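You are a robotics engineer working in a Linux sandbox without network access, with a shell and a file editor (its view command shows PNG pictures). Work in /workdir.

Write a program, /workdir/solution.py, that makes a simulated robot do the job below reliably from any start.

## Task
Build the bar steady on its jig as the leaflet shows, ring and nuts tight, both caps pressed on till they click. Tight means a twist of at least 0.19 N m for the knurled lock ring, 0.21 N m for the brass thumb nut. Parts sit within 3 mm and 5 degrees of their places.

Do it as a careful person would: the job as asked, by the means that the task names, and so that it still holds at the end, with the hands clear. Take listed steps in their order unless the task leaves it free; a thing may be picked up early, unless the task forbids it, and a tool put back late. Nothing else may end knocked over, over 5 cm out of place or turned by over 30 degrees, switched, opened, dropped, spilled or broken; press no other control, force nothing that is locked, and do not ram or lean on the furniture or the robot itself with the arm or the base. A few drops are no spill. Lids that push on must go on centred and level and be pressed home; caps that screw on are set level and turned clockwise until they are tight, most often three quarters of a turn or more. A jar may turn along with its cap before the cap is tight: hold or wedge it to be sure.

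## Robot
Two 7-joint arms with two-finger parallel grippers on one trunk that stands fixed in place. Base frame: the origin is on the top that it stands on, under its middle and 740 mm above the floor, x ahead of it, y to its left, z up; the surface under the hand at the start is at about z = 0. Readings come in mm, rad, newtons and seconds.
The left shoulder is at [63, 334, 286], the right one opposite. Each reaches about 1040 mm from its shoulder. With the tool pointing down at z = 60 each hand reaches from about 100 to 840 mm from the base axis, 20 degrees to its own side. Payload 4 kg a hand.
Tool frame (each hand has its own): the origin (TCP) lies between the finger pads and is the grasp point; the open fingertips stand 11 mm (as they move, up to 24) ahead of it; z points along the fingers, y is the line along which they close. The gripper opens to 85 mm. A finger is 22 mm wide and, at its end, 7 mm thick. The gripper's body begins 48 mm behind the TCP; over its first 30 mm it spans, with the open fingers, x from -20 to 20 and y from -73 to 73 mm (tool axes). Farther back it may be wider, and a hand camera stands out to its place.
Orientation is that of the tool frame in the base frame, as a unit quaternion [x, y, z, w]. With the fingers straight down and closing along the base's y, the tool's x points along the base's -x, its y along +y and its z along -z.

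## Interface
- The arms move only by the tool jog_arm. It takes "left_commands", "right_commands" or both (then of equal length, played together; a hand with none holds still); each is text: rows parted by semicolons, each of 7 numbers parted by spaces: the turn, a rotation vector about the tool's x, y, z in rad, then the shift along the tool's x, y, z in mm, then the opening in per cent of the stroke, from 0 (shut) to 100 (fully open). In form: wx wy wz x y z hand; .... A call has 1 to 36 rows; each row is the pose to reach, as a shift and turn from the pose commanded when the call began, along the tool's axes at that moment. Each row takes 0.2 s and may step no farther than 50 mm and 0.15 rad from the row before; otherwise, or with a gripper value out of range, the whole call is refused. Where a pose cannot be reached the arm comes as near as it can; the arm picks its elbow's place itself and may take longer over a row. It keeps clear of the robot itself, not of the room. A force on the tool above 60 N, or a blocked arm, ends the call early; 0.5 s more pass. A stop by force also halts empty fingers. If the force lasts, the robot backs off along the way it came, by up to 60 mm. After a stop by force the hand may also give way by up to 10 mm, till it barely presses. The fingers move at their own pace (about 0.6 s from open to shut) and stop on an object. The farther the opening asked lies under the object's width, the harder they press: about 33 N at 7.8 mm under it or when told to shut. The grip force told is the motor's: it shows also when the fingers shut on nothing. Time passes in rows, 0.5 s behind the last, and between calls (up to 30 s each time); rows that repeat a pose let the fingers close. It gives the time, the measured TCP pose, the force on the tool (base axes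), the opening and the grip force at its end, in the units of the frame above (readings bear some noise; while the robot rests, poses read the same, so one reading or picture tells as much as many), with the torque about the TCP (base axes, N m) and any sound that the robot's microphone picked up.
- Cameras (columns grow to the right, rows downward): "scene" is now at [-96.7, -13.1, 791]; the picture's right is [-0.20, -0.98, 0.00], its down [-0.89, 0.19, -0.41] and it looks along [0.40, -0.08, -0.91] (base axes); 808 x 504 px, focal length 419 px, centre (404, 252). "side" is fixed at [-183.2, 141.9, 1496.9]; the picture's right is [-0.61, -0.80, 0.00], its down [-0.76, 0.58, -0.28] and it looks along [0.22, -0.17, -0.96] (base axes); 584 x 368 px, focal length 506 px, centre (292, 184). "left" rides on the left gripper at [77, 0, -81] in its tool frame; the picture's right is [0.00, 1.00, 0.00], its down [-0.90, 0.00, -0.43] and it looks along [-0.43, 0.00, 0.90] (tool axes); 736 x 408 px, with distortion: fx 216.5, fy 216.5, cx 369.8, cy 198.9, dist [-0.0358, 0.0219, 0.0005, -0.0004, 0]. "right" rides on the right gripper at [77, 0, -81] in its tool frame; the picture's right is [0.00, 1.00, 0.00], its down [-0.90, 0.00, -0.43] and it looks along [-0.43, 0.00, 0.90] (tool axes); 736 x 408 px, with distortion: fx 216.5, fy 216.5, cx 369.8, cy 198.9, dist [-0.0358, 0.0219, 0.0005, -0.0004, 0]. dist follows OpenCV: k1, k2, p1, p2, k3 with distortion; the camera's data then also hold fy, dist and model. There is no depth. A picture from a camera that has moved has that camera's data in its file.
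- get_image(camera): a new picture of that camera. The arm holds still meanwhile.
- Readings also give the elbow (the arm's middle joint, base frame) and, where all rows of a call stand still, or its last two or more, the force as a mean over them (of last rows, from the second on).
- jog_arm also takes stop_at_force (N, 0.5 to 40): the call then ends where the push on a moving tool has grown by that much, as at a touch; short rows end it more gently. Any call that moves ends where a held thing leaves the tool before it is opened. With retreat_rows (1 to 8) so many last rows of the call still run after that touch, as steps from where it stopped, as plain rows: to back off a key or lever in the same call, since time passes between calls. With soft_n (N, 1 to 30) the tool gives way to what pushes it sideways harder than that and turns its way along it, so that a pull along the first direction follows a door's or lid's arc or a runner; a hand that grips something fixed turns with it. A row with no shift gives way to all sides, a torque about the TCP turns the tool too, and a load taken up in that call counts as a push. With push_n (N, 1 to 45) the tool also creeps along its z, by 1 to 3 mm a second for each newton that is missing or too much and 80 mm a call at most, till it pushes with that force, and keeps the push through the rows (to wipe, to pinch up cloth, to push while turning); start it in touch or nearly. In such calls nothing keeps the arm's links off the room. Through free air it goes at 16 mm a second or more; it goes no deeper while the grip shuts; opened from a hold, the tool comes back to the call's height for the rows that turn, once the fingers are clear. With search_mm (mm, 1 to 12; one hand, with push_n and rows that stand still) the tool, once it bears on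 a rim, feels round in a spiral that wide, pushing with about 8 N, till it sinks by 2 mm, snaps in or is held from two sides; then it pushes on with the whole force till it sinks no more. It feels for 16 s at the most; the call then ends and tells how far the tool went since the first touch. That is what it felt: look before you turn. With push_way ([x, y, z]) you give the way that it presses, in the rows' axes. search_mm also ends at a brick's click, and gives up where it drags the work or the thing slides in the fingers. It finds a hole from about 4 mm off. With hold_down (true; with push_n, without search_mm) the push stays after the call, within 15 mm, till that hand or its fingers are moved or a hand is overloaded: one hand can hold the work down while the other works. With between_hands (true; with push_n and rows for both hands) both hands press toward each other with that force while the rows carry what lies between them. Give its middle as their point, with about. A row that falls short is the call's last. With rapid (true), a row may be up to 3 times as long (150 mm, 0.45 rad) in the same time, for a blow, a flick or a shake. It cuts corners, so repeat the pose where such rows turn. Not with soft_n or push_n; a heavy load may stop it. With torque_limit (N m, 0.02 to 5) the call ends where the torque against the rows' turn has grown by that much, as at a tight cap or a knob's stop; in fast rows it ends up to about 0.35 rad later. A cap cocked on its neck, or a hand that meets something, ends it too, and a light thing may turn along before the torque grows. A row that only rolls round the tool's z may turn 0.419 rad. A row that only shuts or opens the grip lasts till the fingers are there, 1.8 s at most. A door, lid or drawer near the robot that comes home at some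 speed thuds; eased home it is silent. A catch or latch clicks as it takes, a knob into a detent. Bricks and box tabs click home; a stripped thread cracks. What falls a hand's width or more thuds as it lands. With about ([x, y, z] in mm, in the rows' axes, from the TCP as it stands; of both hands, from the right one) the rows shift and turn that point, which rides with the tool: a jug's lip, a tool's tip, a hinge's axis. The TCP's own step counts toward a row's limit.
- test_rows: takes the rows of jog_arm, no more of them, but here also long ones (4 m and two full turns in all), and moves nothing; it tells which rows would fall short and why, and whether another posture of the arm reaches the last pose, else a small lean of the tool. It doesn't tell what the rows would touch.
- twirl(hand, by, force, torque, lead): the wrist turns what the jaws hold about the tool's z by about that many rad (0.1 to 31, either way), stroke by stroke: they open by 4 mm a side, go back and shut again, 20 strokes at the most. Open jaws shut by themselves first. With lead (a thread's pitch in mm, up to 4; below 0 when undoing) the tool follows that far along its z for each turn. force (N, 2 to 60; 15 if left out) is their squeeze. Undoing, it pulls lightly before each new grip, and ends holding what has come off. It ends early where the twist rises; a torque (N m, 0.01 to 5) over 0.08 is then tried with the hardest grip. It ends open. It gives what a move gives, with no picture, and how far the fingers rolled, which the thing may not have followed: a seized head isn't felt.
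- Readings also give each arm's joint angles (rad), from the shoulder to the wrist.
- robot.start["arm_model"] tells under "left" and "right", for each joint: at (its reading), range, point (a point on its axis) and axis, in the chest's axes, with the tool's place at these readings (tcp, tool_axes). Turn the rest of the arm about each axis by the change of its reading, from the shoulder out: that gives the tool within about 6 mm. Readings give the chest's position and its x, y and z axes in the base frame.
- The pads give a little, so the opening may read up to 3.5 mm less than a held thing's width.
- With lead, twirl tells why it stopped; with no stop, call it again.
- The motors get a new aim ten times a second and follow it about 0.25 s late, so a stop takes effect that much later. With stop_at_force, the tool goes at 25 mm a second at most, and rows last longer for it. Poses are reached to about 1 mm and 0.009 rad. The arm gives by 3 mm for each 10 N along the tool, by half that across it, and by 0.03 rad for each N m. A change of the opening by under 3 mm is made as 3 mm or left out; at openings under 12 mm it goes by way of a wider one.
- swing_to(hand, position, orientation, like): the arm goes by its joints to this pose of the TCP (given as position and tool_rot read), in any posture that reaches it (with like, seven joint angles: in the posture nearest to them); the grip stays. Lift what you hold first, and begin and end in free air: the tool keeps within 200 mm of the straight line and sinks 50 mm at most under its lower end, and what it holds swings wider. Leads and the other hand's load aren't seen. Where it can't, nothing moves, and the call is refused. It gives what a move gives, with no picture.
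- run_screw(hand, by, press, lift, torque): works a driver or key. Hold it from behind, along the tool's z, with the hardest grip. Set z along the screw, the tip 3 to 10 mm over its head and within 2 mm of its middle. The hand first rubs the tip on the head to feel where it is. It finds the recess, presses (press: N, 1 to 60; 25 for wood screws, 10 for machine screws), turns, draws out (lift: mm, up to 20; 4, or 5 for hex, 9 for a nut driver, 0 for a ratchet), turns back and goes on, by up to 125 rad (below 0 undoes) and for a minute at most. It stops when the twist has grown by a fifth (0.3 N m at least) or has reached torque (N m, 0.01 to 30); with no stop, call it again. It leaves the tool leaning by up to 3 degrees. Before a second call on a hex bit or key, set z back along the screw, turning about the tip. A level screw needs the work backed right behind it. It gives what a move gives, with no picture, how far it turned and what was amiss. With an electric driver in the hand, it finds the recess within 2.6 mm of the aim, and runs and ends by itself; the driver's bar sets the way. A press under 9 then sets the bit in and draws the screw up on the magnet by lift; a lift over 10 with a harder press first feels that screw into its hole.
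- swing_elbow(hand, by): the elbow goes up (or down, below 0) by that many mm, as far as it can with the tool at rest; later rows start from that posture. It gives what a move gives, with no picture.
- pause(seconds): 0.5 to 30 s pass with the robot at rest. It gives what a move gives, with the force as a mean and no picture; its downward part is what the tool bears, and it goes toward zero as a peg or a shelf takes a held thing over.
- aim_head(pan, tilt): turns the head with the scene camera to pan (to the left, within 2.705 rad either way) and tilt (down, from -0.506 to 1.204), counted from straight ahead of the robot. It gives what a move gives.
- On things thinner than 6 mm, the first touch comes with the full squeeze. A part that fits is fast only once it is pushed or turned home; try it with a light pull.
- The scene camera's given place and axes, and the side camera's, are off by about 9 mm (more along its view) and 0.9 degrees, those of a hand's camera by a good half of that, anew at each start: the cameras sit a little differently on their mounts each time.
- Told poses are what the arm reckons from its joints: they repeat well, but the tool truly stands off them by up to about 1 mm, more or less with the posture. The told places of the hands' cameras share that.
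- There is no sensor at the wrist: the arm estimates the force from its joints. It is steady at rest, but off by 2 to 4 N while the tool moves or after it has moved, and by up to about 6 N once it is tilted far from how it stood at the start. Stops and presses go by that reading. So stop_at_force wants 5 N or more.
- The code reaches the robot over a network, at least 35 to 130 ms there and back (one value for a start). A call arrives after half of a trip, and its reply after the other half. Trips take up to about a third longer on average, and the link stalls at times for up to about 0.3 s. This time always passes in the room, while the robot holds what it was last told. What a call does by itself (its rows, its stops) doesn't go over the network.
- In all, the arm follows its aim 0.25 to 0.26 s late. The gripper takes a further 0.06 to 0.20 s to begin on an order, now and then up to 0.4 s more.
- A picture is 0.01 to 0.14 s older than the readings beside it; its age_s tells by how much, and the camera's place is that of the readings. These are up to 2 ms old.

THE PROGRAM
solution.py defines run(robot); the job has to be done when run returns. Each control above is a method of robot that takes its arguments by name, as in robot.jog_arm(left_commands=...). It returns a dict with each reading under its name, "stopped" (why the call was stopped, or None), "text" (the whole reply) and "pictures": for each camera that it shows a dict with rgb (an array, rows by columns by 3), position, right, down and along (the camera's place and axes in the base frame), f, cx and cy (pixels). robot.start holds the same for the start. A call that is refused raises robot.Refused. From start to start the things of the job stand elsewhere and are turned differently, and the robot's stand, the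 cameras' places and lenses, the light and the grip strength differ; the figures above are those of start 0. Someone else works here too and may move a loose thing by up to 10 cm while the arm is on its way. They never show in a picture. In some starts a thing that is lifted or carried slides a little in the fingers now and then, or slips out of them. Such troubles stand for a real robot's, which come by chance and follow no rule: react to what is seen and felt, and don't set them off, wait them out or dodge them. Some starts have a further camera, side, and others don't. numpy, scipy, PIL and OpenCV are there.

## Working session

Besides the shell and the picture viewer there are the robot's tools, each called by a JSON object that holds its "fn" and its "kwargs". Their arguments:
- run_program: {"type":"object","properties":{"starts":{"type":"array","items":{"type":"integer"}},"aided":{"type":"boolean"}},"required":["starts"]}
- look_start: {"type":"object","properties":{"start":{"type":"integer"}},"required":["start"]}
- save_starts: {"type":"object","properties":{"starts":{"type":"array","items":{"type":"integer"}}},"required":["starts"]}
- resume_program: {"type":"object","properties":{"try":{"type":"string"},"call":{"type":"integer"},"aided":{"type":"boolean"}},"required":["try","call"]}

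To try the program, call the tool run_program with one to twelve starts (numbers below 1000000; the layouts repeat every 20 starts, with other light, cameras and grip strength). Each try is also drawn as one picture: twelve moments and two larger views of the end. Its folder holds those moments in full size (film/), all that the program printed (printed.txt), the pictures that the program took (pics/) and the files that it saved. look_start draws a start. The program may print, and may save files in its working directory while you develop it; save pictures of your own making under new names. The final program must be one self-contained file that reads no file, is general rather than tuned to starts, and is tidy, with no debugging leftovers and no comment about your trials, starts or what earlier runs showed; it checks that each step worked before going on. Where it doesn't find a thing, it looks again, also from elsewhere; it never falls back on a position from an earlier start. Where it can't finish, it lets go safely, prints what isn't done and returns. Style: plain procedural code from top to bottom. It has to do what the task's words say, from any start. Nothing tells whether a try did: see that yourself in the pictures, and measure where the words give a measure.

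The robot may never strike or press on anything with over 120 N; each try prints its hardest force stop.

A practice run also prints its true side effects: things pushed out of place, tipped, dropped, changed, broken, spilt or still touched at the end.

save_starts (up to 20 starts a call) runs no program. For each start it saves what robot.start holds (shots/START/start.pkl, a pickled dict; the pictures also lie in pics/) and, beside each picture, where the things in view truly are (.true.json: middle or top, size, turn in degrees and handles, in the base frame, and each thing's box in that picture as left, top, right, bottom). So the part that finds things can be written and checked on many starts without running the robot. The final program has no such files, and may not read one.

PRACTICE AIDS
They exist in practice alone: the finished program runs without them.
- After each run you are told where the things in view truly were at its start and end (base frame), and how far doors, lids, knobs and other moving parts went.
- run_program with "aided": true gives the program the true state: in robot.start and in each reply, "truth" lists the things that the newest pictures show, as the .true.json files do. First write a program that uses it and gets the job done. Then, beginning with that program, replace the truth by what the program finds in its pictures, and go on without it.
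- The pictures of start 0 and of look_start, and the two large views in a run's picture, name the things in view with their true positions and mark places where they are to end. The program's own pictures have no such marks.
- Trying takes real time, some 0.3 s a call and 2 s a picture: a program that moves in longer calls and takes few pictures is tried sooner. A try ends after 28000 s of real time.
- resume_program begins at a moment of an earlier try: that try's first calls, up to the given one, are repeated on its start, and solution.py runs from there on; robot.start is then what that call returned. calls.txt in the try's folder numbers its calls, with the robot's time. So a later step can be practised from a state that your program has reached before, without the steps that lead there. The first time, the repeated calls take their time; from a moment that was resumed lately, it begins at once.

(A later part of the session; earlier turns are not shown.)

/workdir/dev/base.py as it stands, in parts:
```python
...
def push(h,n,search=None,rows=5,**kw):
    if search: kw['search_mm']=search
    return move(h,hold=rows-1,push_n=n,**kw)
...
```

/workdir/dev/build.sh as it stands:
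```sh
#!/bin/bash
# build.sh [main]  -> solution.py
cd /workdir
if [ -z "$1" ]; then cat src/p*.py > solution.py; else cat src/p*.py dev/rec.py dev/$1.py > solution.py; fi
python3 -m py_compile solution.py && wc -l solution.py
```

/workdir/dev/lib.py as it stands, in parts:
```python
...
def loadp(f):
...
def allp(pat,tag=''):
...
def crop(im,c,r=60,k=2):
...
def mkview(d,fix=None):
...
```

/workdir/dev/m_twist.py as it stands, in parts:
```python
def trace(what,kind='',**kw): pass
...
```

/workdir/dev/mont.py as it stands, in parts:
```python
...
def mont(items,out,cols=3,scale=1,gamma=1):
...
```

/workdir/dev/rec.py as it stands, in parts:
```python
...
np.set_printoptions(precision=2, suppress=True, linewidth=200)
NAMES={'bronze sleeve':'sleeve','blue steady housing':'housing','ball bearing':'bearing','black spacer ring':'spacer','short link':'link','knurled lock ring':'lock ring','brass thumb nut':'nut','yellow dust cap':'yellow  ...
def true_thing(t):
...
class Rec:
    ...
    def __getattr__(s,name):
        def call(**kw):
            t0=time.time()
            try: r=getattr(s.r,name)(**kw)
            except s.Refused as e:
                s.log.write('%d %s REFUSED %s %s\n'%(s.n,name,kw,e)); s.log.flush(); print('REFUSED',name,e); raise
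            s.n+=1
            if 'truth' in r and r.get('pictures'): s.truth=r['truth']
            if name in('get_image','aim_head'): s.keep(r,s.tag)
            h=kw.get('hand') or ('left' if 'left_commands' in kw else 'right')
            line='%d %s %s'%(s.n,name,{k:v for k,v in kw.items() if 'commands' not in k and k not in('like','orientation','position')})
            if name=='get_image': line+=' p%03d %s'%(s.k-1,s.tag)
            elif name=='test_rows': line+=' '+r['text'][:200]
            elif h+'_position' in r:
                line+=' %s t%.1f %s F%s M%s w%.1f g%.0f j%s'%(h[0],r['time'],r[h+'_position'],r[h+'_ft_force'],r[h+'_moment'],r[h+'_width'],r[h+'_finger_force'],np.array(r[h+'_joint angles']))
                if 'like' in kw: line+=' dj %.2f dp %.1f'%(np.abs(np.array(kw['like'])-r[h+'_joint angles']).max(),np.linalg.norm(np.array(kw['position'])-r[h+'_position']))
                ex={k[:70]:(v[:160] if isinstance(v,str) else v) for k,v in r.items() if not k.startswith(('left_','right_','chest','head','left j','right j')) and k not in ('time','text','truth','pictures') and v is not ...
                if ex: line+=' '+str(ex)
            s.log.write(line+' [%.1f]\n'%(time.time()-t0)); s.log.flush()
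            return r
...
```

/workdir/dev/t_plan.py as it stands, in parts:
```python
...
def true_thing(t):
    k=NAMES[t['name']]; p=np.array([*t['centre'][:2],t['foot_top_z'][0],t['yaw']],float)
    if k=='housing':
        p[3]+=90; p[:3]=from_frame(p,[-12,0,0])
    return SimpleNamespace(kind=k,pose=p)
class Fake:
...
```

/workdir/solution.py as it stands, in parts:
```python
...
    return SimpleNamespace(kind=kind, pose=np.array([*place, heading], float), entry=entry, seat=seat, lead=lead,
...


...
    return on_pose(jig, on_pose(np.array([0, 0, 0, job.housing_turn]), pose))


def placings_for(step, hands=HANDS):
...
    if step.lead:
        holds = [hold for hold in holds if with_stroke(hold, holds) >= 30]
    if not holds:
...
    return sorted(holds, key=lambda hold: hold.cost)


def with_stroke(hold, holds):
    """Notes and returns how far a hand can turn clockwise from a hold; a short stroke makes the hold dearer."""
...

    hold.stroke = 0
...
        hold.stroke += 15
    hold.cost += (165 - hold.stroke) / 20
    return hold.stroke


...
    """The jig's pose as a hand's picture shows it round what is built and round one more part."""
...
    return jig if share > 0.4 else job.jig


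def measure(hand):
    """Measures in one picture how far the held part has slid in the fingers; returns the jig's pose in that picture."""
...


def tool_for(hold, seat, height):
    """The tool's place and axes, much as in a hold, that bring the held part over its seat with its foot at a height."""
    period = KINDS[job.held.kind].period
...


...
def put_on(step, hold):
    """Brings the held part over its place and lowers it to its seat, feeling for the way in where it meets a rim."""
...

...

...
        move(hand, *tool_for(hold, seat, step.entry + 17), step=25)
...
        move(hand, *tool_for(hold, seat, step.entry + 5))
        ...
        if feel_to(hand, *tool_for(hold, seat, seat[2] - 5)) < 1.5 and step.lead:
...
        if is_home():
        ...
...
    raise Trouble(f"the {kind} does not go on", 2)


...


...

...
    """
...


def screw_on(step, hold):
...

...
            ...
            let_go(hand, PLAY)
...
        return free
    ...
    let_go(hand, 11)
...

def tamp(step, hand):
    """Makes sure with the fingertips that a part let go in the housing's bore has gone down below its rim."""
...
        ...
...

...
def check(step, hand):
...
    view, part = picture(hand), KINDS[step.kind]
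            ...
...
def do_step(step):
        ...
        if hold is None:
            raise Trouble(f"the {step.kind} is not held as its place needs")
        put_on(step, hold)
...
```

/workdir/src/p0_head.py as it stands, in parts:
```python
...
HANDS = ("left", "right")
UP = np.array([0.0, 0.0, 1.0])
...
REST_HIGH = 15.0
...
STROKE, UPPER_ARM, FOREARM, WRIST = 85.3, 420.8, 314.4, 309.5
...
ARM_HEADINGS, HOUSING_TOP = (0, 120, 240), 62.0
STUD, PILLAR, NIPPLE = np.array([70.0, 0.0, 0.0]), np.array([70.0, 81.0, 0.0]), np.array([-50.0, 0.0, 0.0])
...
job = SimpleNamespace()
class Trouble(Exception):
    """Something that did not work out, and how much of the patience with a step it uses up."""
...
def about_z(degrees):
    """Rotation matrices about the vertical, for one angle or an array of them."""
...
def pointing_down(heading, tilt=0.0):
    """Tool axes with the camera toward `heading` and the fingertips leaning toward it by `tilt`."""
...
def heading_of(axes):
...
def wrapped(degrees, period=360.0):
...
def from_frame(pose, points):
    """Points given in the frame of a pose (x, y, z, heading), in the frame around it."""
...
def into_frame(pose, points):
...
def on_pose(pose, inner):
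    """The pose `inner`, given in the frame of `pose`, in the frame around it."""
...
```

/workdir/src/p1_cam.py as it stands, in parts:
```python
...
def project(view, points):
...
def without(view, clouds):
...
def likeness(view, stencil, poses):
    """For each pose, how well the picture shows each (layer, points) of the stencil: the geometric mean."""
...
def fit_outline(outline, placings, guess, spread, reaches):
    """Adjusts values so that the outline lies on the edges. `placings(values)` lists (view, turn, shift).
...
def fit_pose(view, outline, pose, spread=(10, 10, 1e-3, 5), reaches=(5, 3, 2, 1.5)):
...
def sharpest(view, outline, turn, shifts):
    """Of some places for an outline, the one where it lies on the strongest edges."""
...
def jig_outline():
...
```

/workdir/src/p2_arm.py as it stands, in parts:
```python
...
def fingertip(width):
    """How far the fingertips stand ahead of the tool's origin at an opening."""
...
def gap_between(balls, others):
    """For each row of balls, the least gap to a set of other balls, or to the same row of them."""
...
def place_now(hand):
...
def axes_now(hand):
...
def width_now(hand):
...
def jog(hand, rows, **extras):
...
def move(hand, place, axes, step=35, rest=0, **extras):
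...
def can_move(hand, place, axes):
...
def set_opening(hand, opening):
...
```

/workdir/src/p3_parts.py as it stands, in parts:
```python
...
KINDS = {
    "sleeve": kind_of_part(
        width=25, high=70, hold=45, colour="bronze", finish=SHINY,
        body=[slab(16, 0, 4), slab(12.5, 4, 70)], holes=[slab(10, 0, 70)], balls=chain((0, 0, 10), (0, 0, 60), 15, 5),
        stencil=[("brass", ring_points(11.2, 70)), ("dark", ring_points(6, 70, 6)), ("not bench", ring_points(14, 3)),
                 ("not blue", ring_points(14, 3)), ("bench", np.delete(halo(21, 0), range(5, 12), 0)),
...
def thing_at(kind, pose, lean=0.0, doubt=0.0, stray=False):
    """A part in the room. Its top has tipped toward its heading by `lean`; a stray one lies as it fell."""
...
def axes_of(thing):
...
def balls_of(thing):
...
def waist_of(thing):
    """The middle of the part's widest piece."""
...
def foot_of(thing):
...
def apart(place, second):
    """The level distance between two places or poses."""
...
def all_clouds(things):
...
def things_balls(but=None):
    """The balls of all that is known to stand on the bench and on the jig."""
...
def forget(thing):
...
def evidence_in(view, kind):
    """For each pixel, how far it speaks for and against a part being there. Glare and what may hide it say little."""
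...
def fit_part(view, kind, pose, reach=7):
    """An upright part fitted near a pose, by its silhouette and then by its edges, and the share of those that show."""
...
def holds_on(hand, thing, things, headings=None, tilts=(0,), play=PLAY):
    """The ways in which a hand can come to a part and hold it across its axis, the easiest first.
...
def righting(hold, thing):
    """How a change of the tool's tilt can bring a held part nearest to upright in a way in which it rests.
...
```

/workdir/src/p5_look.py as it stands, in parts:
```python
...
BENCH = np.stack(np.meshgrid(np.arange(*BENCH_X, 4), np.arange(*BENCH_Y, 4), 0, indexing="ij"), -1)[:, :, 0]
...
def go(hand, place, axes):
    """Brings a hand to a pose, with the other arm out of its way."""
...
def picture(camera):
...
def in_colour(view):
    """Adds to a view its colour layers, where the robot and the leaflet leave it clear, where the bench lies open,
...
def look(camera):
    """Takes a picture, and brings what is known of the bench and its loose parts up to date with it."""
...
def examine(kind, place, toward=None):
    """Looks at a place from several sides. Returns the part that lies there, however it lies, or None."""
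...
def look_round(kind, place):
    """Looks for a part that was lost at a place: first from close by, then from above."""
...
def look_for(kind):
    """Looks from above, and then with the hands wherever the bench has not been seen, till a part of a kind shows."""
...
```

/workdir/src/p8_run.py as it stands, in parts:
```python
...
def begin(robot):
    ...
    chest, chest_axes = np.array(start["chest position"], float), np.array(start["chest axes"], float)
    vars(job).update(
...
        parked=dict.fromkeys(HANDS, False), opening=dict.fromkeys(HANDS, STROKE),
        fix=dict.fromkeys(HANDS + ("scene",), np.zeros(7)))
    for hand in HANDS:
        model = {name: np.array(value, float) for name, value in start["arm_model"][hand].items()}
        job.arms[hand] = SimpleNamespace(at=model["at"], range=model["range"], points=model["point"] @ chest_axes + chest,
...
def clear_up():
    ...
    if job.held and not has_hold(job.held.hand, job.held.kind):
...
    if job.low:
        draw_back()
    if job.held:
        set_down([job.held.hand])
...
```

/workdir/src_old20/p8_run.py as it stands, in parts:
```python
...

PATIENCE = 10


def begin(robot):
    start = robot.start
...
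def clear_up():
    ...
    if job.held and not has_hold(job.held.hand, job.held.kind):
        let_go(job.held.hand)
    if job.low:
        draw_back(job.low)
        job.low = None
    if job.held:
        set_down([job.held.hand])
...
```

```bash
JIG_BALLS = np.vstack([with_radius(PINS + 1.5 * UP, 4), with_radius(THICK_PINS + 2 * UP, 5), [0, 0, 24, 11],
                       with_radius(three_times(PILLAR + 14 * UP), 10), with_radius(three_times(PILLAR + 28 * UP), 4)])
JIG_MARKS = {"red": np.array([[-73, 0, PLATE_TOP, 8]]), "bronze": with_radius(NIPPLE + [25 * UP, 33 * UP], 8),
             "black": np.vstack([JIG_BALLS, with_radius(SCREWS, 6)]) + [0, 0, 0, 2]}
''')
open(p,'w').write(s)
p='src/p0_head.py'; s=open(p).read()
s=s.replace('''TILTS = (0, 15, 30, 45, -15, -30, -42)''','''TILTS, TILT_RANGE = (0, 15, 30, 45, -15, -30, -42), (-42, 52)''').replace("BACK, PLAY = 90.0, 22.0","BACK, LIFT, PLAY = 90.0, 55.0, 22.0")
s=s.replace('''def three_times(points):''','''def with_radius(places, radius):
    return np.concatenate([places, np.full(np.shape(places)[:-1] + (1,), float(radius))], -1)


def three_times(points):''')
open(p,'w').write(s)
p='src/p5_look.py'; s=open(p).read()
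s=s.replace("JIG_MARKS[KINDS[kind].colour]","JIG_MARKS.get(KINDS[kind].colour, np.zeros((0, 4)))").replace("np.pad(spots + 40 * UP, ((0, 0), (0, 1)))","with_radius(spots + 40 * UP, 0)")
open(p,'w').write(s)
p='src/p3_parts.py'; s=open(p).read()
s=s.replace("    return np.column_stack([places, np.full(len(places), size)])","    return with_radius(places, size)")
open(p,'w').write(s)
p='src/p2_arm.py'; s=open(p).read()
s=s.replace('''    places = np.moveaxis(np.linspace(np.asarray(start, float), np.asarray(end, float), count), 0, -2)
    return np.concatenate([places, np.full(places.shape[:-1] + (1,), float(radius))], -1)''','''    return with_radius(np.moveaxis(np.linspace(np.asarray(start, float), np.asarray(end, float), count), 0, -2), radius)''')
a=s.index('def by_ways'); b=s.index('def route')
s=s[:a]+'''def by_ways(hand, ends):
    """Postures to pass through: first low ones near the direct way, then some above and behind both ends, and last
    any that are near the ends or round the arm's base."""
    between = np.linspace(*ends, 300)
    _, _, places, axes = forward(hand, between)
    aside = job.chance.normal(0, [70, 70, 0], (300, 3)) + job.chance.uniform(0, 110, (300, 1)) * UP
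    low, low_ok = inverse(hand, places + aside, axes)
    low[:, 6] = between[:, 6]
    order = np.argsort(np.linalg.norm(aside * [0.4, 0.4, 1], axis=1))
    places, axes = places[[0, -1]], axes[[0, -1]]
    offsets = [lift * UP - back * axes[:, :, 2] for lift, back in ((60, 0), (130, 0), (60, 80), (220, 0))]
    above, ok = inverse(hand, np.vstack([places + offset for offset in offsets]), np.tile(axes, (len(offsets), 1, 1)))
    bearings, radii, heights = job.chance.uniform([-170, 170, 200], [170, 480, 480], (300, 3)).T
    around = inverse(hand, round_base(hand, bearings, radii[:, None], heights[:, None]), pointing_down(bearings))[0]
    around[:, 6] = job.chance.normal(ends[:, 6].mean(), np.linspace(0.3, 3, 300))
    near = np.tile(ends, (150, 1)) + job.chance.normal(0, [0.4, 0.25, 0, 0.35, 0.4, 0.4, 0.5], (300, 7))
    limits = job.arms[hand].range.T + JOINT_MARGINS * [[1], [-1]]
    low = low[order[low_ok[order]]][::2 if job.held else 20]
    return np.vstack([low, above[ok], np.clip(np.stack([around, near], 1).reshape(-1, 7), *limits)])


'''+s[b:]
s=s.replace('''def swing(hand, place, axes):
    """Takes the tool to a pose through free air, by way of other postures where something is in between."""
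    tool_balls, things = np.vstack([hand_balls(width_now(hand)), job.load[hand]]), things_balls()
''','''def loaded_balls(hand):
    """The balls of a hand and of what it holds, in the tool's frame."""
    load = [job.held.balls] if job.held and job.held.hand == hand else []
    return np.vstack([hand_balls(width_now(hand)), *load])


def with_room(hand, nearest, farthest, axes):
    """The first place on a line at which a hand and its load have room all round, or else the roomiest."""
    places = np.linspace(nearest, farthest, 6)
    joints, _ = inverse(hand, places, np.tile(axes, (6, 1, 1)))
    return places[np.minimum(clearance(hand, joints, loaded_balls(hand), things_balls()), 20).argmax()]


def swing(hand, place, axes):
    """Takes the tool to a pose through free air, by way of other postures where something is in between."""
    tool_balls, things = loaded_balls(hand), things_balls()
''')
open(p,'w').write(s)
E
```

```text
(no output)
```

```bash
cd /workdir; cat > src/p6_fetch.py <<'E'
# ---------------------------------------------------------------- fetching
# `job.held` is the part in the fingers, in the tool's frame. `job.low` is a hand that is down among the things,
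# with the place that it came from. `job.astray` is the place where a part was last had before a mishap.

def note_hold(hold, thing):
    hand, balls = hold.hand, balls_of(thing)
    tilt, lean, turn = righting(hold, thing)
    balls[:, :3] = (balls[:, :3] - place_now(hand)) @ axes_now(hand)
    job.held = SimpleNamespace(kind=thing.kind, hand=hand, origin=(thing.pose[:3] - place_now(hand)) @ axes_now(hand),
                               axes=axes_now(hand).T @ axes_of(thing), balls=balls, tilt=tilt, lean=lean, turn=turn)
    job.held.origin[1] = 0
    forget(thing)


def held_pose():
    """The pose of the held part while it is upright."""
    hand = job.held.hand
    return np.array([*place_now(hand) + axes_now(hand) @ job.held.origin, heading_of(axes_now(hand)) + job.held.turn])


def has_hold(hand, kind):
    return -3.5 < width_now(hand) - KINDS[kind].width < 2


def be_sure_of_hold():
    if not has_hold(job.held.hand, job.held.kind):
        raise Trouble(f"the {job.held.kind} slipped out of the fingers")


def let_go(hand, play):
    set_opening(hand, width_now(hand) + play)
    job.held = None


def draw_back(place=None):
    """Takes the hand that is low back to where it came from, or to a place on the way there."""
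    hand, came_from = job.low
    for _ in range(3):
        if not move(hand, came_from if place is None else place, axes_now(hand))["stopped"] or job.held:
            break
    if job.held:
        be_sure_of_hold()
    job.low = None


def feel_to(hand, place, axes):
    """Moves the tool to a place, or until it bears on something; returns how far it stays from the place."""
    left = np.linalg.norm(place - place_now(hand))
    while True:
        stopped = move(hand, place, axes, step=5, stop_at_force=7)["stopped"]
        before, left = left, np.linalg.norm(place - place_now(hand))
        if not stopped or left < 1.5 or before - left < 1.5 or "left the tool" in stopped:
            return left


def come_close(hold, thing):
    """Brings a hand before a part and looks at it from there. Returns the hold and the part as now seen."""
    for _ in range(3):
        go(hold.hand, hold.place - BACK * hold.axes[:, 2], hold.axes)
        if thing.stray:
            return hold, thing
        alike = [new for new in look(hold.hand).found if new.kind == thing.kind and apart(new.pose, thing.pose) < 40]
        if not alike:
            forget(thing)
            job.astray = thing.pose[:3] if thing.kind in job.dropped else None
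            raise Trouble(f"the {thing.kind} is not where it was seen")
        new, period = min(alike, key=lambda new: apart(new.pose, thing.pose)), KINDS[thing.kind].period
        turn = wrapped(new.pose[3] - thing.pose[3], period) if period else 0
        holds = holds_on(hold.hand, new, things_balls(new), [hold.heading + turn], [hold.tilt], hold.play)
        if not holds:
            raise Trouble(f"there is no room to take the {thing.kind} from this side")
        if np.linalg.norm(holds[0].place - hold.place) < 15 and abs(turn) < 10:
            return holds[0], new
        hold, thing = holds[0], new
    raise Trouble(f"the {thing.kind} does not stay where it is seen")


def is_upside_down(hold, thing):
    """Feels whether a part's narrow end is on top."""
    part = KINDS[thing.kind]
    if feel_to(hold.hand, hold.place + (part.high - 3 - part.hold) * UP, hold.axes) > 1.5:
        return False
    set_opening(hold.hand, 0)
    width = width_now(hold.hand)
    set_opening(hold.hand, part.width + hold.play)
    trace("top", thing.kind, width=width)
    return 0.4 * part.width < width < part.width - 4


def close_on(hold, thing):
    """Feels down to a part and shuts the fingers on it. Returns the part as it sits there, or None if they miss it."""
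    hand, kind = hold.hand, thing.kind
    if any(feel_to(hand, hold.place - short * hold.axes[:, 2], hold.axes) > 3 for short in (6, 0)):
        return None
    set_opening(hand, 0)
    if thing.stray or not has_hold(hand, kind):
        return thing if abs(width_now(hand) - KINDS[kind].width) < 3.5 else None
    pose, share = fit_part(in_colour(picture(hand)), kind, thing.pose, 10)
    shift = (pose - thing.pose)[:3] @ about_z(hold.heading)[:, 0]
    trace("grip", kind, shift=shift, share=share, tilt=hold.tilt, turn=pose[3] - thing.pose[3])
    if hold.tilt:
        return thing
    return thing_at(kind, thing.pose + [*shift * about_z(hold.heading)[:, 0], 0]) if abs(shift) < 3.5 else None


def pick_up(hold, thing):
    hand, kind, part = hold.hand, thing.kind, KINDS[thing.kind]
    job.failed.append((hand, hold.place, hold.axes))
    hold, thing = come_close(hold, thing)
    set_opening(hand, part.width + hold.play)
    if not can_move(hand, hold.place, hold.axes):
        raise Trouble(f"the {hand} hand does not reach the {kind}")
    back = -hold.axes[:, 2]
    move(hand, hold.place + 75 * back, hold.axes)
    job.low = hand, hold.place + BACK * back
    if kind in job.dropped and part.boss and not (hold.tilt or thing.stray) and is_upside_down(hold, thing):
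        thing.pose[2], thing.lean, thing.stray = part.high, 180.0, True
        raise Trouble(f"the {kind} lies upside down")
    gripped = close_on(hold, thing)
    if gripped is None:
        set_opening(hand, part.width + hold.play)
        draw_back()
        if thing.stray:
            forget(thing)
            job.astray = waist_of(thing)
        else:
            look(hand)
        raise Trouble(f"the fingers did not close on the middle of the {kind}")
    job.failed.pop()
    forget(thing)
    note_hold(hold, gripped)
    if kind == "link" and thing.pose[2] == REST_HIGH:
        job.rest = np.vstack([job.rest, balls_of(thing) - [0, 0, 8, 0]])
    draw_back(with_room(hand, hold.place + min(LIFT / back[2], BACK) * back, job.low[1], hold.axes))


def ways_to_take(thing, hands=HANDS, tilts=TILTS):
    """The holds on a part, with the fingers opened less where it is hemmed in."""
    for play in (PLAY, PLAY / 2):
        holds = [hold for hand in hands for hold in holds_on(hand, thing, things_balls(thing), tilts=tilts, play=play)]
        if holds:
            break
    return holds


def free_spot(takers):
    """Where on the bare bench the held part can be set down: the part as it will lie, and the hold there.

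    One of `takers` has to be able to take it from above there, or some hand to bring it nearer to upright.
    """
    held, part, things = job.held, KINDS[job.held.kind], things_balls()
    room = 4 * ndimage.distance_transform_edt(np.pad(ndimage.median_filter(job.bare, 3), 1))[1:-1, 1:-1]
    spots, rooms = from_frame(job.jig, BENCH[::6, ::6].reshape(-1, 3)), room[::6, ::6].ravel()
    reach = np.max([np.abs(apart(spots, job.arms[hand].points[0]) - 460) for hand in (held.hand, takers[0])], 0)
    merit = (np.minimum(rooms - part.size, 70) - 0.4 * np.maximum(reach - 120, 0)
             - 0.03 * apart(spots, job.jig) - 0.05 * apart(spots, place_now(held.hand)))

    def has_room(thing):
        balls = balls_of(thing)
        cells = np.clip((into_frame(job.jig, balls[:, :3]) - BENCH[0, 0])[:, :2] / 4, 0, np.array(room.shape) - 1)
        return (room[tuple(cells.astype(int).T)] > balls[:, 3] + 12).all() and gap_between(balls, things) > 15

    def is_handy(thing):
        if thing.lean:
            return any(righting(hold, thing)[1] < thing.lean for hold in ways_to_take(thing))
        return any(holds_on(hand, thing, things) for hand in takers)

    spots = spots[[k for k in np.argsort(-merit) if rooms[k] > part.width / 2 + 20]]
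    for _ in range(80):
        if not len(spots):
            break
        standing = thing_at(held.kind, [*spots[0], 0])
        for hold in holds_on(held.hand, standing, things, np.arange(0, 360, 30), [held.tilt]):
            thing = thing_at(held.kind, [*spots[0], hold.heading + held.turn], held.lean, stray=bool(held.lean))
            thing.pose[:3] += spots[0] - [*waist_of(thing)[:2], foot_of(thing)]
            if has_room(thing) and is_handy(thing):
                return thing, hold
        spots = spots[apart(spots, spots[0]) > 30]
    raise Trouble(f"there is no free spot for the {held.kind}")


def set_down(takers):
    """Sets the held part on a free spot of the bench, as upright as the wrist can turn it."""
    held, hand, part = job.held, job.held.hand, KINDS[job.held.kind]
    thing, hold = free_spot(takers)
    body, waist = ((points @ held.axes.T + held.origin) @ hold.axes.T
                   for points in (part.body, (part.boss + part.high) / 2 * UP))
    place, back = (waist_of(thing) - waist) * [1, 1, 0] - body[..., 2].min() * UP, -hold.axes[:, 2]
    go(hand, with_room(hand, place + min(LIFT / back[2], BACK) * back, place + BACK * back, hold.axes), hold.axes)
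    job.low = hand, place + BACK * back
    move(hand, place + 25 * UP, hold.axes)
    be_sure_of_hold()
    feel_to(hand, place - 5 * UP, hold.axes)
    let_go(hand, PLAY)
    draw_back()
    if thing.lean:
        job.astray = waist_of(thing)
        thing = examine(thing.kind, waist_of(thing), axes_of(thing)[:, 2])
        if not thing:
            raise Trouble(f"the {held.kind} did not stay where it was laid")
    job.loose, job.astray = job.loose + [thing], None


def fetch(kind, seat, placings):
    """Ends with a part of a kind held from above, in a way that suits one of the holds `placings` at its seat.

    A part that can't be taken so where it lies is first carried to a free spot, and stood up by quarter turns.
    """
    period, takers = KINDS[kind].period, list(dict.fromkeys(hold.hand for hold in placings))

    def cost(hold, thing):
        if thing.stray:
            tilt, lean, _ = righting(hold, thing)
            return hold.cost + lean / 6 + abs(tilt) / 15 - 100, False
        suits = [placing.cost for placing in placings if placing.hand == hold.hand and not hold.tilt
                 and (period < 360 or abs(wrapped(placing.heading - seat[3] - hold.heading + thing.pose[3])) < 5)]
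        return hold.cost + 2 * thing.doubt + min(suits + [placings[0].cost + 6]), bool(suits)

    for _ in range(6):
        if not any(thing.kind == kind for thing in job.loose):
            look_for(kind)
        options = [(*cost(hold, thing), hold, thing) for thing in job.loose if thing.kind == kind
                   for hold in ways_to_take(thing)]
        if not options:
            job.loose = [thing for thing in job.loose if thing.kind != kind]
            raise Trouble(f"neither hand can take the {kind} where it lies", 3)
        _, suits, hold, thing = min(options, key=lambda option: option[0])
        pick_up(hold, thing)
        if suits:
            return
        set_down(takers)
    raise Trouble(f"no hand gets a hold on the {kind} that suits its place", 3)


E
cat > src/p7_fit.py <<'E'
# ---------------------------------------------------------------- putting parts on

def step_of(kind, place, heading, entry, seat, lead=0.0, share=0.0):
    """A part's final pose on the jig, the height at which its foot meets the work and at which it is let go, its
    thread's lead, and the least share of its outline that shows once it is on (0: it is out of sight)."""
    return SimpleNamespace(kind=kind, pose=np.array([*place, heading], float), entry=entry, seat=seat, lead=lead,
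                           share=share, clicks=kind.endswith("cap"), in_bore=kind in ("bearing", "spacer"))


STEPS = [
    step_of("sleeve", 12 * UP, 0, 34, 12, share=0.4),
    step_of("housing", 12 * UP, 0, 82, 12, share=0.5),
    step_of("bearing", 20 * UP, 0, 82, 57),
    step_of("spacer", 32 * UP, 0, 82, 57),
    step_of("bearing", 44 * UP, 0, 82, 57, share=0.45),
    step_of("lock ring", 57 * UP, 0, 82, 61, lead=1.5, share=0.55),
    *[step_of("link", about_z(turn) @ (STUD + PILLAR) / 2 + 22 * UP, turn + 90, 36, 22, share=0.7) for turn in ARM_HEADINGS],
    *[step_of("nut", about_z(turn) @ STUD + 30 * UP, 0, 36, 36, lead=1.25, share=0.55) for turn in ARM_HEADINGS],
    step_of("red cap", NIPPLE + 30 * UP, 0, 38, 30, share=0.3),
    step_of("yellow cap", 74 * UP, 0, 82, 74, share=0.55),
]


def place_of(step, jig, height=None):
    """A step's final pose, or the one at a height over it. Parts on the housing follow its turn between the pins."""
    pose = np.array([*step.pose[:2], step.pose[2] if height is None else height, step.pose[3]])
    return on_pose(jig, on_pose(np.array([0, 0, 0, job.housing_turn]), pose))


def placings_for(step, hands=HANDS):
    """The holds in which a step's part can be put on, the easiest first."""
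    seated = thing_at(step.kind, place_of(step, job.jig, step.seat))
    holds = [hold for hand in hands for hold in holds_on(hand, seated, things_balls(), play=12)]
    if step.lead:
        holds = [hold for hold in holds if with_stroke(hold, holds) >= 30]
    if not holds:
        raise Trouble(f"no hand gets to the place of the {step.kind}", PATIENCE)
    return sorted(holds, key=lambda hold: hold.cost)


def with_stroke(hold, holds):
    """Notes and returns how far a hand can turn clockwise from a hold; a short stroke makes the hold dearer."""
    def can_turn(by):
        return any(then.hand == hold.hand and abs(wrapped(hold.heading - by - then.heading)) < 1
                   and abs(abs(then.roll - hold.roll) - np.radians(by)) < 0.5 and abs(then.roll) < 2.75 for then in holds)

    hold.stroke = 0
    while hold.stroke < 165 and can_turn(hold.stroke + 15):
        hold.stroke += 15
    hold.cost += (165 - hold.stroke) / 20
    return hold.stroke


def jig_in(view, thing):
    """The jig's pose as a hand's picture shows it round what is built and round one more part."""
    bare = without(view, all_clouds(job.built + [thing]))
    jig, share = fit_pose(bare, jig_outline(), job.jig, (2, 2, 2, 0.5), (3, 2, 1.5))
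    return jig if share > 0.4 else job.jig


def measure(hand):
    """Measures in one picture how far the held part has slid in the fingers; returns the jig's pose in that picture."""
    view, outline, pose = picture(hand), KINDS[job.held.kind].outline, held_pose()
    turn, ways = about_z(pose[3]), np.array([UP, axes_now(hand)[:, 1]])
    start = sharpest(view, outline, turn, pose[:3] + np.arange(-12, 3, 0.5)[:, None] * UP)
    (rise, _), share = fit_outline(outline, lambda trial: [(view, turn, start + trial @ ways)], (0, 0), (2, 1), (2, 1.5))
    slide = pose[2] - start[2] - rise
    if share > 0.35 and abs(slide) > 1.2:
        job.held.origin[2] += slide
    jig = jig_in(view, thing_at(job.held.kind, held_pose()))
    trace("measure", job.held.kind, slide=slide, share=share, jig=jig - job.jig)
    return jig


def tool_for(hold, seat, height):
    """The tool's place and axes, much as in a hold, that bring the held part over its seat with its foot at a height."""
    period = KINDS[job.held.kind].period
    axes = pointing_down(hold.heading + (wrapped(seat[3] - hold.heading - job.held.turn, period) if period else 0))
    return np.array([*seat[:2], height]) - axes @ job.held.origin, axes


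def push(hand, force, **extras):
    return jog(hand, [[0] * 6] * 3, push_n=force, **extras)


def put_on(step, hold):
    """Brings the held part over its place and lowers it to its seat, feeling for the way in where it meets a rim."""
    hand, kind, period = hold.hand, step.kind, KINDS[step.kind].period

    def is_home():
        trace("touch", kind, miss=held_pose()[:3] - seat[:3], sounds=job.sounds)
        be_sure_of_hold()
        return "snap" in job.sounds if step.clicks else held_pose()[2] < seat[2] + 2.5 and apart(held_pose(), seat) < 5

    seat = place_of(step, job.jig, step.seat)
    job.low = hand, hold.place + BACK * UP
    over = with_room(hand, tool_for(hold, seat, step.entry + 25)[0], job.low[1], hold.axes)
    job.low = None
    go(hand, over, hold.axes)
    job.low = hand, hold.place + BACK * UP
    for turn in (0, 2.5, -2.5) if period == 360 else (0, 0):
        move(hand, *tool_for(hold, seat, step.entry + 17), step=25)
        be_sure_of_hold()
        seat, job.sounds = place_of(step, measure(hand), step.seat) + [0, 0, 0, turn], ""
        move(hand, *tool_for(hold, seat, step.entry + 5))
        be_sure_of_hold()
        if feel_to(hand, *tool_for(hold, seat, seat[2] - 5)) < 1.5 and step.lead:
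            raise Trouble(f"the {kind} does not meet its thread", 2)
        if is_home():
            return
        on_pins = period == 360 and held_pose()[2] < seat[2] + 9 and held_pose()[2] > seat[2] + 4.5
        for extras in ({},) if on_pins else ({}, {"search_mm": 4}):
            push(hand, 16 if step.clicks else 11, **extras)
            if is_home():
                return
        move(hand, place_now(hand) + (step.entry + 8 - held_pose()[2]) * UP, axes_now(hand), step=10)
    raise Trouble(f"the {kind} does not go on", 2)


def reach_for(step, hold):
    """Brings the fingers to a part that is at its place already, as if they had just put it there."""
    hand, part = hold.hand, KINDS[step.kind]
    go(hand, hold.place + BACK * UP, hold.axes)
    set_opening(hand, part.width + hold.play)
    job.low = hand, hold.place + BACK * UP
    feel_to(hand, hold.place, hold.axes)
    if step.lead:
        set_opening(hand, 0)
        note_hold(hold, thing_at(step.kind, place_of(step, job.jig, step.seat)))
        be_sure_of_hold()


def roll(hand, angle, sink=0.0, parts=1, rows=1):
    """Turns the tool clockwise about its axis while it sinks, in parts of some rows or more.

    Returns the mean of the twists that it reads after the parts.
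    """
    shares = np.linspace(0, 1 / parts, max(int(abs(angle) / parts / 0.41) + 1, rows) + 1)[1:]
    path = [[0, 0, share * angle, 0, 0, share * sink] for share in shares]
    return np.mean([jog(hand, path)[hand + "_moment"][2] for _ in range(parts)])


def screw_on(step, hold):
    """Runs the held part down its thread stroke by stroke, and then tightens it with slow strokes in which the
    fingers slip on it with their hardest grip. The twist is told from that of the open fingers on their way back."""
    hand, stroke, travel = hold.hand, np.radians(hold.stroke), step.seat - step.pose[2]
    middle, sink = np.array([*held_pose()[:2], place_now(hand)[2]]), step.lead * stroke / (2 * np.pi)
    job.astray = place_of(step, job.jig)[:3]

    def grip_anew(depth, parts):
        let_go(hand, 11)
        free = roll(hand, -stroke, parts=parts)
        move(hand, middle - min(depth, travel) * UP, hold.axes)
        set_opening(hand, 0)
        if not has_hold(hand, step.kind):
            let_go(hand, PLAY)
            raise Trouble(f"the {step.kind} is gone from its thread", 2)
        return free

    for depth in np.arange(0, travel + 0.6 * step.lead, sink):
        if depth:
            grip_anew(depth, 1)
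        roll(hand, stroke, sink * (depth < travel))
    twists = []
    while len(twists) < 10:
        free = grip_anew(travel, 8)
        twists.append(roll(hand, stroke, parts=8, rows=9) - free)
        slipping = 0.04 + 0.0032 * job.now[hand + "_finger_force"]
        trace("twist", step.kind, twist=twists[-1], slipping=slipping)
        if (len(twists) >= 2 and min(twists[-2:]) > 0.33) or (len(twists) >= 4 and np.mean(twists[-4:]) > slipping):
            job.astray = None
            return
    let_go(hand, 11)
    raise Trouble(f"the {step.kind} does not get tight", 4)


def tamp(step, hand):
    """Makes sure with the fingertips that a part let go in the housing's bore has gone down below its rim."""
    move(hand, place_now(hand) + 24 * UP, axes_now(hand))
    set_opening(hand, 36)
    rim = np.array([*place_now(hand)[:2], HOUSING_TOP + fingertip(36)])
    feel_to(hand, rim - 3 * UP, axes_now(hand))
    trace("tamp", step.kind, miss=place_now(hand)[2] - rim[2])
    if place_now(hand)[2] > rim[2] + 2.5:
        push(hand, 15)
        trace("tamp", step.kind, miss=place_now(hand)[2] - rim[2])
    if place_now(hand)[2] > rim[2] + 2.5:
        job.astray = place_of(step, job.jig, step.seat)[:3]
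        raise Trouble(f"the {step.kind} sticks in the housing's mouth", 3)


def is_at_place(thing, step, above):
    """Whether a part stands at its step's place, at most so much too high."""
    wanted, period = place_of(step, job.jig), KINDS[step.kind].period
    return (not thing.lean and apart(thing.pose, wanted) < 4 and thing.pose[2] < wanted[2] + above
            and (not period or abs(wrapped(thing.pose[3] - wanted[3], period)) < 4))


def check(step, hand):
    """Looks at a part that has been put on, in doubt from several sides, and notes it as built."""
    view, part = picture(hand), KINDS[step.kind]
    jig = jig_in(view, thing_at(step.kind, place_of(step, job.jig)))
    wanted = place_of(step, jig)
    pose, share = fit_pose(view, part.outline, wanted, (2, 2, 2, 2 if part.period else 1e-3), (2, 2, 1.5))
    trace("check", step.kind, miss=pose - wanted, share=share)
    if step.share and (share < step.share or apart(pose, wanted) > 2.5 or pose[2] > wanted[2] + 2):
        thing = examine(step.kind, wanted[:3] + part.high / 2 * UP)
        if not thing or not is_at_place(thing, step, 3.5):
            job.astray = wanted[:3]
            raise Trouble(f"the {step.kind} does not sit right", 2)
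    elif step.kind == "housing":
        job.housing_turn = np.clip(pose[3] - jig[3], -1.5, 1.5)
    job.built.append(thing_at(step.kind, place_of(step, job.jig)))


def has_got_on(step):
    """After a mishap: looks for the part, and tells whether it has come to rest at its place."""
    place, job.astray = job.astray, None
    job.dropped.add(step.kind)
    thing = look_round(step.kind, place)
    if thing is None:
        return step.in_bore and apart(place, job.jig) < 15
    if step.clicks or not is_at_place(thing, step, step.seat - step.pose[2] + 3.5):
        return False
    forget(thing)
    return True


def do_step(step):
    placings, seat = placings_for(step), place_of(step, job.jig, step.seat)
    if job.astray is not None and has_got_on(step):
        hold = placings[0]
        reach_for(step, hold)
    else:
        fetch(step.kind, seat, placings)
        period = KINDS[step.kind].period
        hold = next((hold for hold in placings_for(step, [job.held.hand])
                     if not period or abs(wrapped(hold.heading + job.held.turn - seat[3], period)) < 10), None)
        if hold is None:
            raise Trouble(f"the {step.kind} is not held as its place needs")
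        put_on(step, hold)
    if step.lead:
        screw_on(step, hold)
    let_go(hold.hand, 11)
    if step.in_bore:
        tamp(step, hold.hand)
    draw_back(place_now(hold.hand) + 70 * UP)
    check(step, hold.hand)


E
python3 - <<'E'
p='src/p7_fit.py'; s=open(p).read()
s=s.replace('''    job.low = hand, hold.place + BACK * UP
    over = with_room(hand, tool_for(hold, seat, step.entry + 25)[0], job.low[1], hold.axes)
    job.low = None
    go(hand, over, hold.axes)
''','''    go(hand, with_room(hand, tool_for(hold, seat, step.entry + 25)[0], hold.place + BACK * UP, hold.axes), hold.axes)
''')
open(p,'w').write(s)
p='src/p8_run.py'; s=open(p).read()
s=s.replace('''PATIENCE = 10


''','')
a=s.index('    vars(job).update'); b=s.index('    for hand in HANDS:\n        model')
s=s[:a]+'''    vars(job).update(
        robot=robot, now=start, sounds="", chance=np.random.default_rng(0), arms={}, parking={}, housing_turn=0.0,
        loose=[], built=[], failed=[], dropped=set(), examined=[], rest=np.zeros((0, 4)), held=None, low=None,
        astray=None, bare=np.zeros(BENCH.shape[:2], bool), unseen=np.ones(BENCH.shape[:2], bool),
        parked=dict.fromkeys(HANDS, False), opening=dict.fromkeys(HANDS, STROKE),
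        fix=dict.fromkeys(HANDS + ("scene",), np.zeros(7)))
'''+s[b:]
s=s.replace('''        let_go(job.held.hand)
    if job.low:
        draw_back(job.low)
        job.low = None
''','''        job.astray = held_pose()[:3]
        let_go(job.held.hand, KINDS[job.held.kind].width)
    if job.low:
        draw_back()
''')
open(p,'w').write(s)
p='src/p0_head.py'; s=open(p).read()
s=s.replace('REST_HIGH = 15.0\n','PATIENCE = 14\nREST_HIGH = 15.0\n')
open(p,'w').write(s)
E
sed -i "s/for k in ('grip','held','built','loose','housing_turn')/for k in ('held','built','loose','housing_turn')/; s/    return SimpleNamespace(kind=k,pose=p)/    return thing_at(k,p)/" dev/rec.py
dev/build.sh
```

```text
1825 solution.py
```

```bash
cd /workdir; cat >> dev/lib.py <<'E'
def restore(d):
    v=mkview(d,d['fix'][d['cam']]); st=dict(d['state']); job.fix=d['fix']
    for k in ('built','loose'): st[k]=[t if hasattr(t,'lean') else thing_at(t.kind,t.pose) for t in st[k] or []]
    vars(job).update(st); return v
def rs(x): return str(np.round(x,1)).replace('  ',' ')
E
sed -i '/^def restore/,+1d' dev/t_hand.py
cat > dev/t_near.py <<'E'
exec(open('dev/lib.py').read())
import collections
R=collections.defaultdict(list); G=collections.defaultdict(list); T0=time.time(); miss=[]; false=[]; n=0
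for run in sys.argv[1:]:
    for d in allp(run+'/p*.pkl',('come_close','pick_up')):
        h=d['cam']
        if not d['fix'][h].any() or not d['truth']: continue
        kind=d['tag'].split('  ')[1]; v=in_colour(restore(d)); part=KINDS[kind]; tag=run[-9:]+d['file'][-8:-4]
        T=[t for t in d['truth'] if NAMES.get(t['name'])==kind and t['tilt']<3]
        if not T: continue
        near=d['tag'].startswith('come'); aim=place_now(h)+(100 if near else 20)*axes_now(h)[:,2]
        t=min(T,key=lambda t:np.linalg.norm(np.array(t['centre'])-aim)); tp=true_thing(t).pose
        if apart(tp,aim)>40: continue
        Rz=about_z(heading_of(axes_now(h)))
        if near:
            picture=lambda c:v; found=look(h).found; n+=1
            A=[f for f in found if f.kind==kind and apart(f.pose,tp)<20]
            false+=[tag+f.kind for f in found if not any(NAMES.get(t['name'])==f.kind and apart(true_thing(t).pose,f.pose)<12 for t in d['truth'])]
            if not A: miss.append(tag+kind); continue
            q=A[0].pose
        elif abs(axes_now(h)[2,2])>0.99 and has_hold(h,kind):
            q=fit_part(v,kind,tp+[*(Rz[:2,0]*np.random.uniform(-7,7)),0,0],10)[0]
        else: continue
        e=np.r_[((q-tp)[:3]@Rz),wrapped((q-tp)[3],part.period) if part.period else 0]
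        (R if near else G)[kind].append(e)
        if np.abs(e).max()>2.6: print('near' if near else 'grip',tag,kind,rs(e))
for X in (R,G):
  for k,a in X.items():
    a=np.array(a); print('%-10s n%2d'%(k,len(a)),'mean',rs(a.mean(0)),'sd',rs(a.std(0)),'max',rs(np.abs(a).max(0)))
  print()
print('miss',miss,'false',false,n,time.time()-T0)
E
(python3 dev/t_near.py runs/020_start{4,5,6,7,8,9} runs/019_start{0,1} > tmp/o1 2>&1 &  python3 dev/t_near.py runs/020_start{10,11,12,13,14,18} runs/019_start{2,3} > tmp/o2 2>&1; wait); cat tmp/o1 tmp/o2
```

```text
grip 20_start5p055 housing [ 0.5 -2.7 -0. -0.6]
grip 20_start7p032 housing [-0.1 3.2 0. -3.3]
grip 20_start9p086 red cap [2. 3.6 0. 0. ]
sleeve     n10 mean [ 0.5 0.3 -0.  0. ] sd [0.4 0.6 0. 0. ] max [1.5 1.3 0. 0. ]
housing    n10 mean [-0.2 0.1 0.  0.3] sd [0.6 1. 0. 0.3] max [1. 1.8 0. 0.9]
bearing    n25 mean [ 0.5 0. -0.  0. ] sd [0.6 0.5 0. 0. ] max [1.5 1.1 0. 0. ]
spacer     n11 mean [ 0.5 -0. -0.  0. ] sd [1.1 0.5 0. 0. ] max [1.9 0.9 0. 0. ]
lock ring  n11 mean [ 0.2 0. -0.  0. ] sd [0.5 0.5 0. 0. ] max [1. 0.8 0. 0. ]
link       n27 mean [ 0.5 0.2 -0. -0.1] sd [0.5 0.5 0. 0.6] max [1.4 1.4 0. 1.8]
nut        n37 mean [ 0.1 0.1 -0.  0. ] sd [0.4 0.4 0. 0. ] max [0.9 1.3 0. 0. ]
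red cap    n 6 mean [ 0.4 0.1 -0.  0. ] sd [0.6 0.6 0. 0. ] max [1.1 1.2 0. 0. ]
yellow cap n 7 mean [ 0.2 -0.2 -0.  0. ] sd [0.7 0.6 0. 0. ] max [1. 1.1 0. 0. ]

sleeve     n 6 mean [ 0.8 -0.3 -0.  0. ] sd [0.3 0.3 0. 0. ] max [1.3 0.6 0. 0. ]
housing    n 6 mean [-0.4 0.2 0. -0.3] sd [1. 2.1 0. 1.5] max [2.3 3.2 0. 3.3]
bearing    n13 mean [ 0.6 0.1 -0.  0. ] sd [0.6 0.4 0. 0. ] max [1.8 0.9 0. 0. ]
spacer     n 6 mean [ 1.5 -0.2 -0.  0. ] sd [0.4 0.6 0. 0. ] max [2. 1. 0. 0.]
lock ring  n 6 mean [-0. -0.1 -0.  0. ] sd [0.1 0.3 0. 0. ] max [0.2 0.8 0. 0. ]
link       n22 mean [ 0.5 -0.1 -0. -0.1] sd [0.6 0.6 0. 0.5] max [1.6 1.3 0. 1.5]
nut        n17 mean [ 0.4 -0.1 -0.  0. ] sd [0.4 0.4 0. 0. ] max [1. 1. 0. 0.]
red cap    n 5 mean [ 1.2 -0.4 -0.  0. ] sd [0.5 2.2 0. 0. ] max [2. 3.6 0. 0. ]
yellow cap n 4 mean [ 0.6 -0.2 -0.  0. ] sd [0.9 0.9 0. 0. ] max [1.5 1.4 0. 0. ]

miss ['20_start6p087nut', '20_start6p102nut', '20_start6p117nut', '20_start7p020sleeve'] false [] 148 122.61190128326416
grip 0_start11p041 spacer [ 3.5 -1.6 0.  0. ]
grip 0_start18p047 spacer [ 3.3 -1.6 -0.  0. ]
sleeve     n 8 mean [ 0.2 -0. -0.  0. ] sd [0.9 0.6 0. 0. ] max [1.6 1.2 0. 0. ]
housing    n17 mean [-0. -0.3 0.  0.1] sd [0.8 1.3 0. 0.4] max [1.7 2.1 0. 0.9]
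bearing    n20 mean [ 0.4 0. -0.  0. ] sd [0.8 0.6 0. 0. ] max [1.6 1.4 0. 0. ]
spacer     n11 mean [ 0.8 0.1 -0.  0. ] sd [0.9 0.7 0. 0. ] max [2. 1.5 0. 0. ]
lock ring  n 8 mean [-0.2 -0.4 -0.  0. ] sd [0.4 0.8 0. 0. ] max [0.9 1.7 0. 0. ]
link       n19 mean [ 0.2 0. -0.  0.1] sd [0.4 0.6 0. 0.4] max [0.9 1.3 0. 0.9]
nut        n21 mean [-0.3 0.1 -0.  0. ] sd [0.6 0.4 0. 0. ] max [1.3 1. 0. 0. ]
red cap    n 1 mean [-1.4 -0.2 -0.  0. ] sd [0. 0. 0. 0.] max [1.4 0.2 0. 0. ]
yellow cap n 2 mean [ 0.4 -0.4 -0.  0. ] sd [0.3 0.5 0. 0. ] max [0.7 0.9 0. 0. ]

sleeve     n 6 mean [ 0.5 0.1 -0.  0. ] sd [0.7 0.5 0. 0. ] max [1. 1.1 0. 0. ]
housing    n12 mean [ 0.3 -0.9 0.  0.3] sd [0.9 0.9 0. 0.7] max [1.4 2.4 0. 1.5]
bearing    n12 mean [ 0.4 0.3 -0.  0. ] sd [0.8 0.7 0. 0. ] max [1.6 2.2 0. 0. ]
spacer     n 7 mean [ 1.7 -0.6 -0.  0. ] sd [1.4 0.8 0. 0. ] max [3.5 1.6 0. 0. ]
lock ring  n 4 mean [-0.1 -0.1 -0.  0. ] sd [0.4 0.4 0. 0. ] max [0.7 0.6 0. 0. ]
link       n12 mean [ 0.5 -0.2 0.  0.2] sd [0.2 0.4 0. 0.5] max [0.8 0.9 0. 0.9]
nut        n 9 mean [ 0.2 0.1 -0.  0. ] sd [0.4 0.4 0. 0. ] max [0.9 0.9 0. 0. ]
red cap    n 1 mean [-0.8 -0.6 -0.  0. ] sd [0. 0. 0. 0.] max [0.8 0.6 0. 0. ]
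yellow cap n 1 mean [ 0.2 1.2 -0.  0. ] sd [0. 0. 0. 0.] max [0.2 1.2 0. 0. ]

miss ['0_start13p020sleeve'] false ['0_start18p030yellow cap'] 108 115.4927875995636
```

```bash
cd /workdir; cat > tmp/v.py <<'E'
exec(open('dev/lib.py').read())
ims=[]
for run,n,kind in (('020_start6',87,'nut'),('020_start7',20,'sleeve'),('020_start13',20,'sleeve'),('020_start11',41,'spacer'),('020_start18',47,'spacer'),('020_start9',86,'red cap'),('020_start7',32,'housing')):
    d=loadp('runs/%s/p%03d.pkl'%(run,n)); v=in_colour(restore(d)); h=d['cam']; part=KINDS[kind]
    aim=place_now(h)+50*axes_now(h)[:,2]
    t=min([t for t in d['truth'] if NAMES.get(t['name'])==kind],key=lambda t:np.linalg.norm(np.array(t['centre'])-aim)); tp=true_thing(t).pose
    tw=np.degrees(np.arctan2(*(v.place-tp[:3])[1::-1])); P=tp.copy()
    if not part.period: P[3]=tw
    print(run,n,kind,[(l,round(float(likeness(v,[(l,p)],P[None])[0]),2)) for l,p in part.stencil],fit_part(v,kind,tp)[1],v.range,np.linalg.norm(v.place-tp[:3]))
    c=project(v,tp[:3]+part.high/2*UP); r=110 if kind=='housing' else 65
    ev=evidence_in(v,kind); ly=np.dstack([ev[...,0]*255,v.open*90,ev[...,1]*120]).astype(np.uint8)
    ims.append(np.vstack([cv2.resize(crop(d['pic']['rgb'],c,r,1),(220,220)),cv2.resize(crop(ly,c,r,1),(220,220))]))
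mont(ims,'tmp/a.png',cols=7)
E
python3 tmp/v.py
```

```text
020_start6 87 nut [('brass', 0.78), ('dot', 1.0), ('bench', 0.87)] 0.953125 260 222.04474884122962
020_start7 20 sleeve [('brass', 0.62), ('dark', 1.0), ('not bench', 0.91), ('not blue', 1.0), ('bench', 0.96), ('bench', 0.79)] 0.40540540540540543 278.0835126043255 232.41331601615536
020_start13 20 sleeve [('brass', 0.26), ('dark', 1.0), ('not bench', 0.97), ('not blue', 1.0), ('bench', 0.97), ('bench', 1.0)] 0.726027397260274 390.4130214137904 256.9879890764873
020_start11 41 spacer [('black', 0.39), ('bench', 0.81), ('bench', 0.96)] 0.26344086021505375 260 139.77262210566013
020_start18 47 spacer [('black', 0.56), ('bench', 0.85), ('bench', 0.94)] 0.43333333333333335 260 131.34576687356005
020_start9 86 red cap [('red', 0.3), ('red', 0.68), ('bench', 0.61)] 0.42857142857142855 260 125.69825715486638
020_start7 32 housing [('paint', 0.94), ('blue', 1.0), ('not bench', 1.0), ('bench', 0.78), ('not bench', 0.0), ('bench', 0.5), ('nipple', 0.0)] 0.4935064935064935 260 143.37147788009148
```

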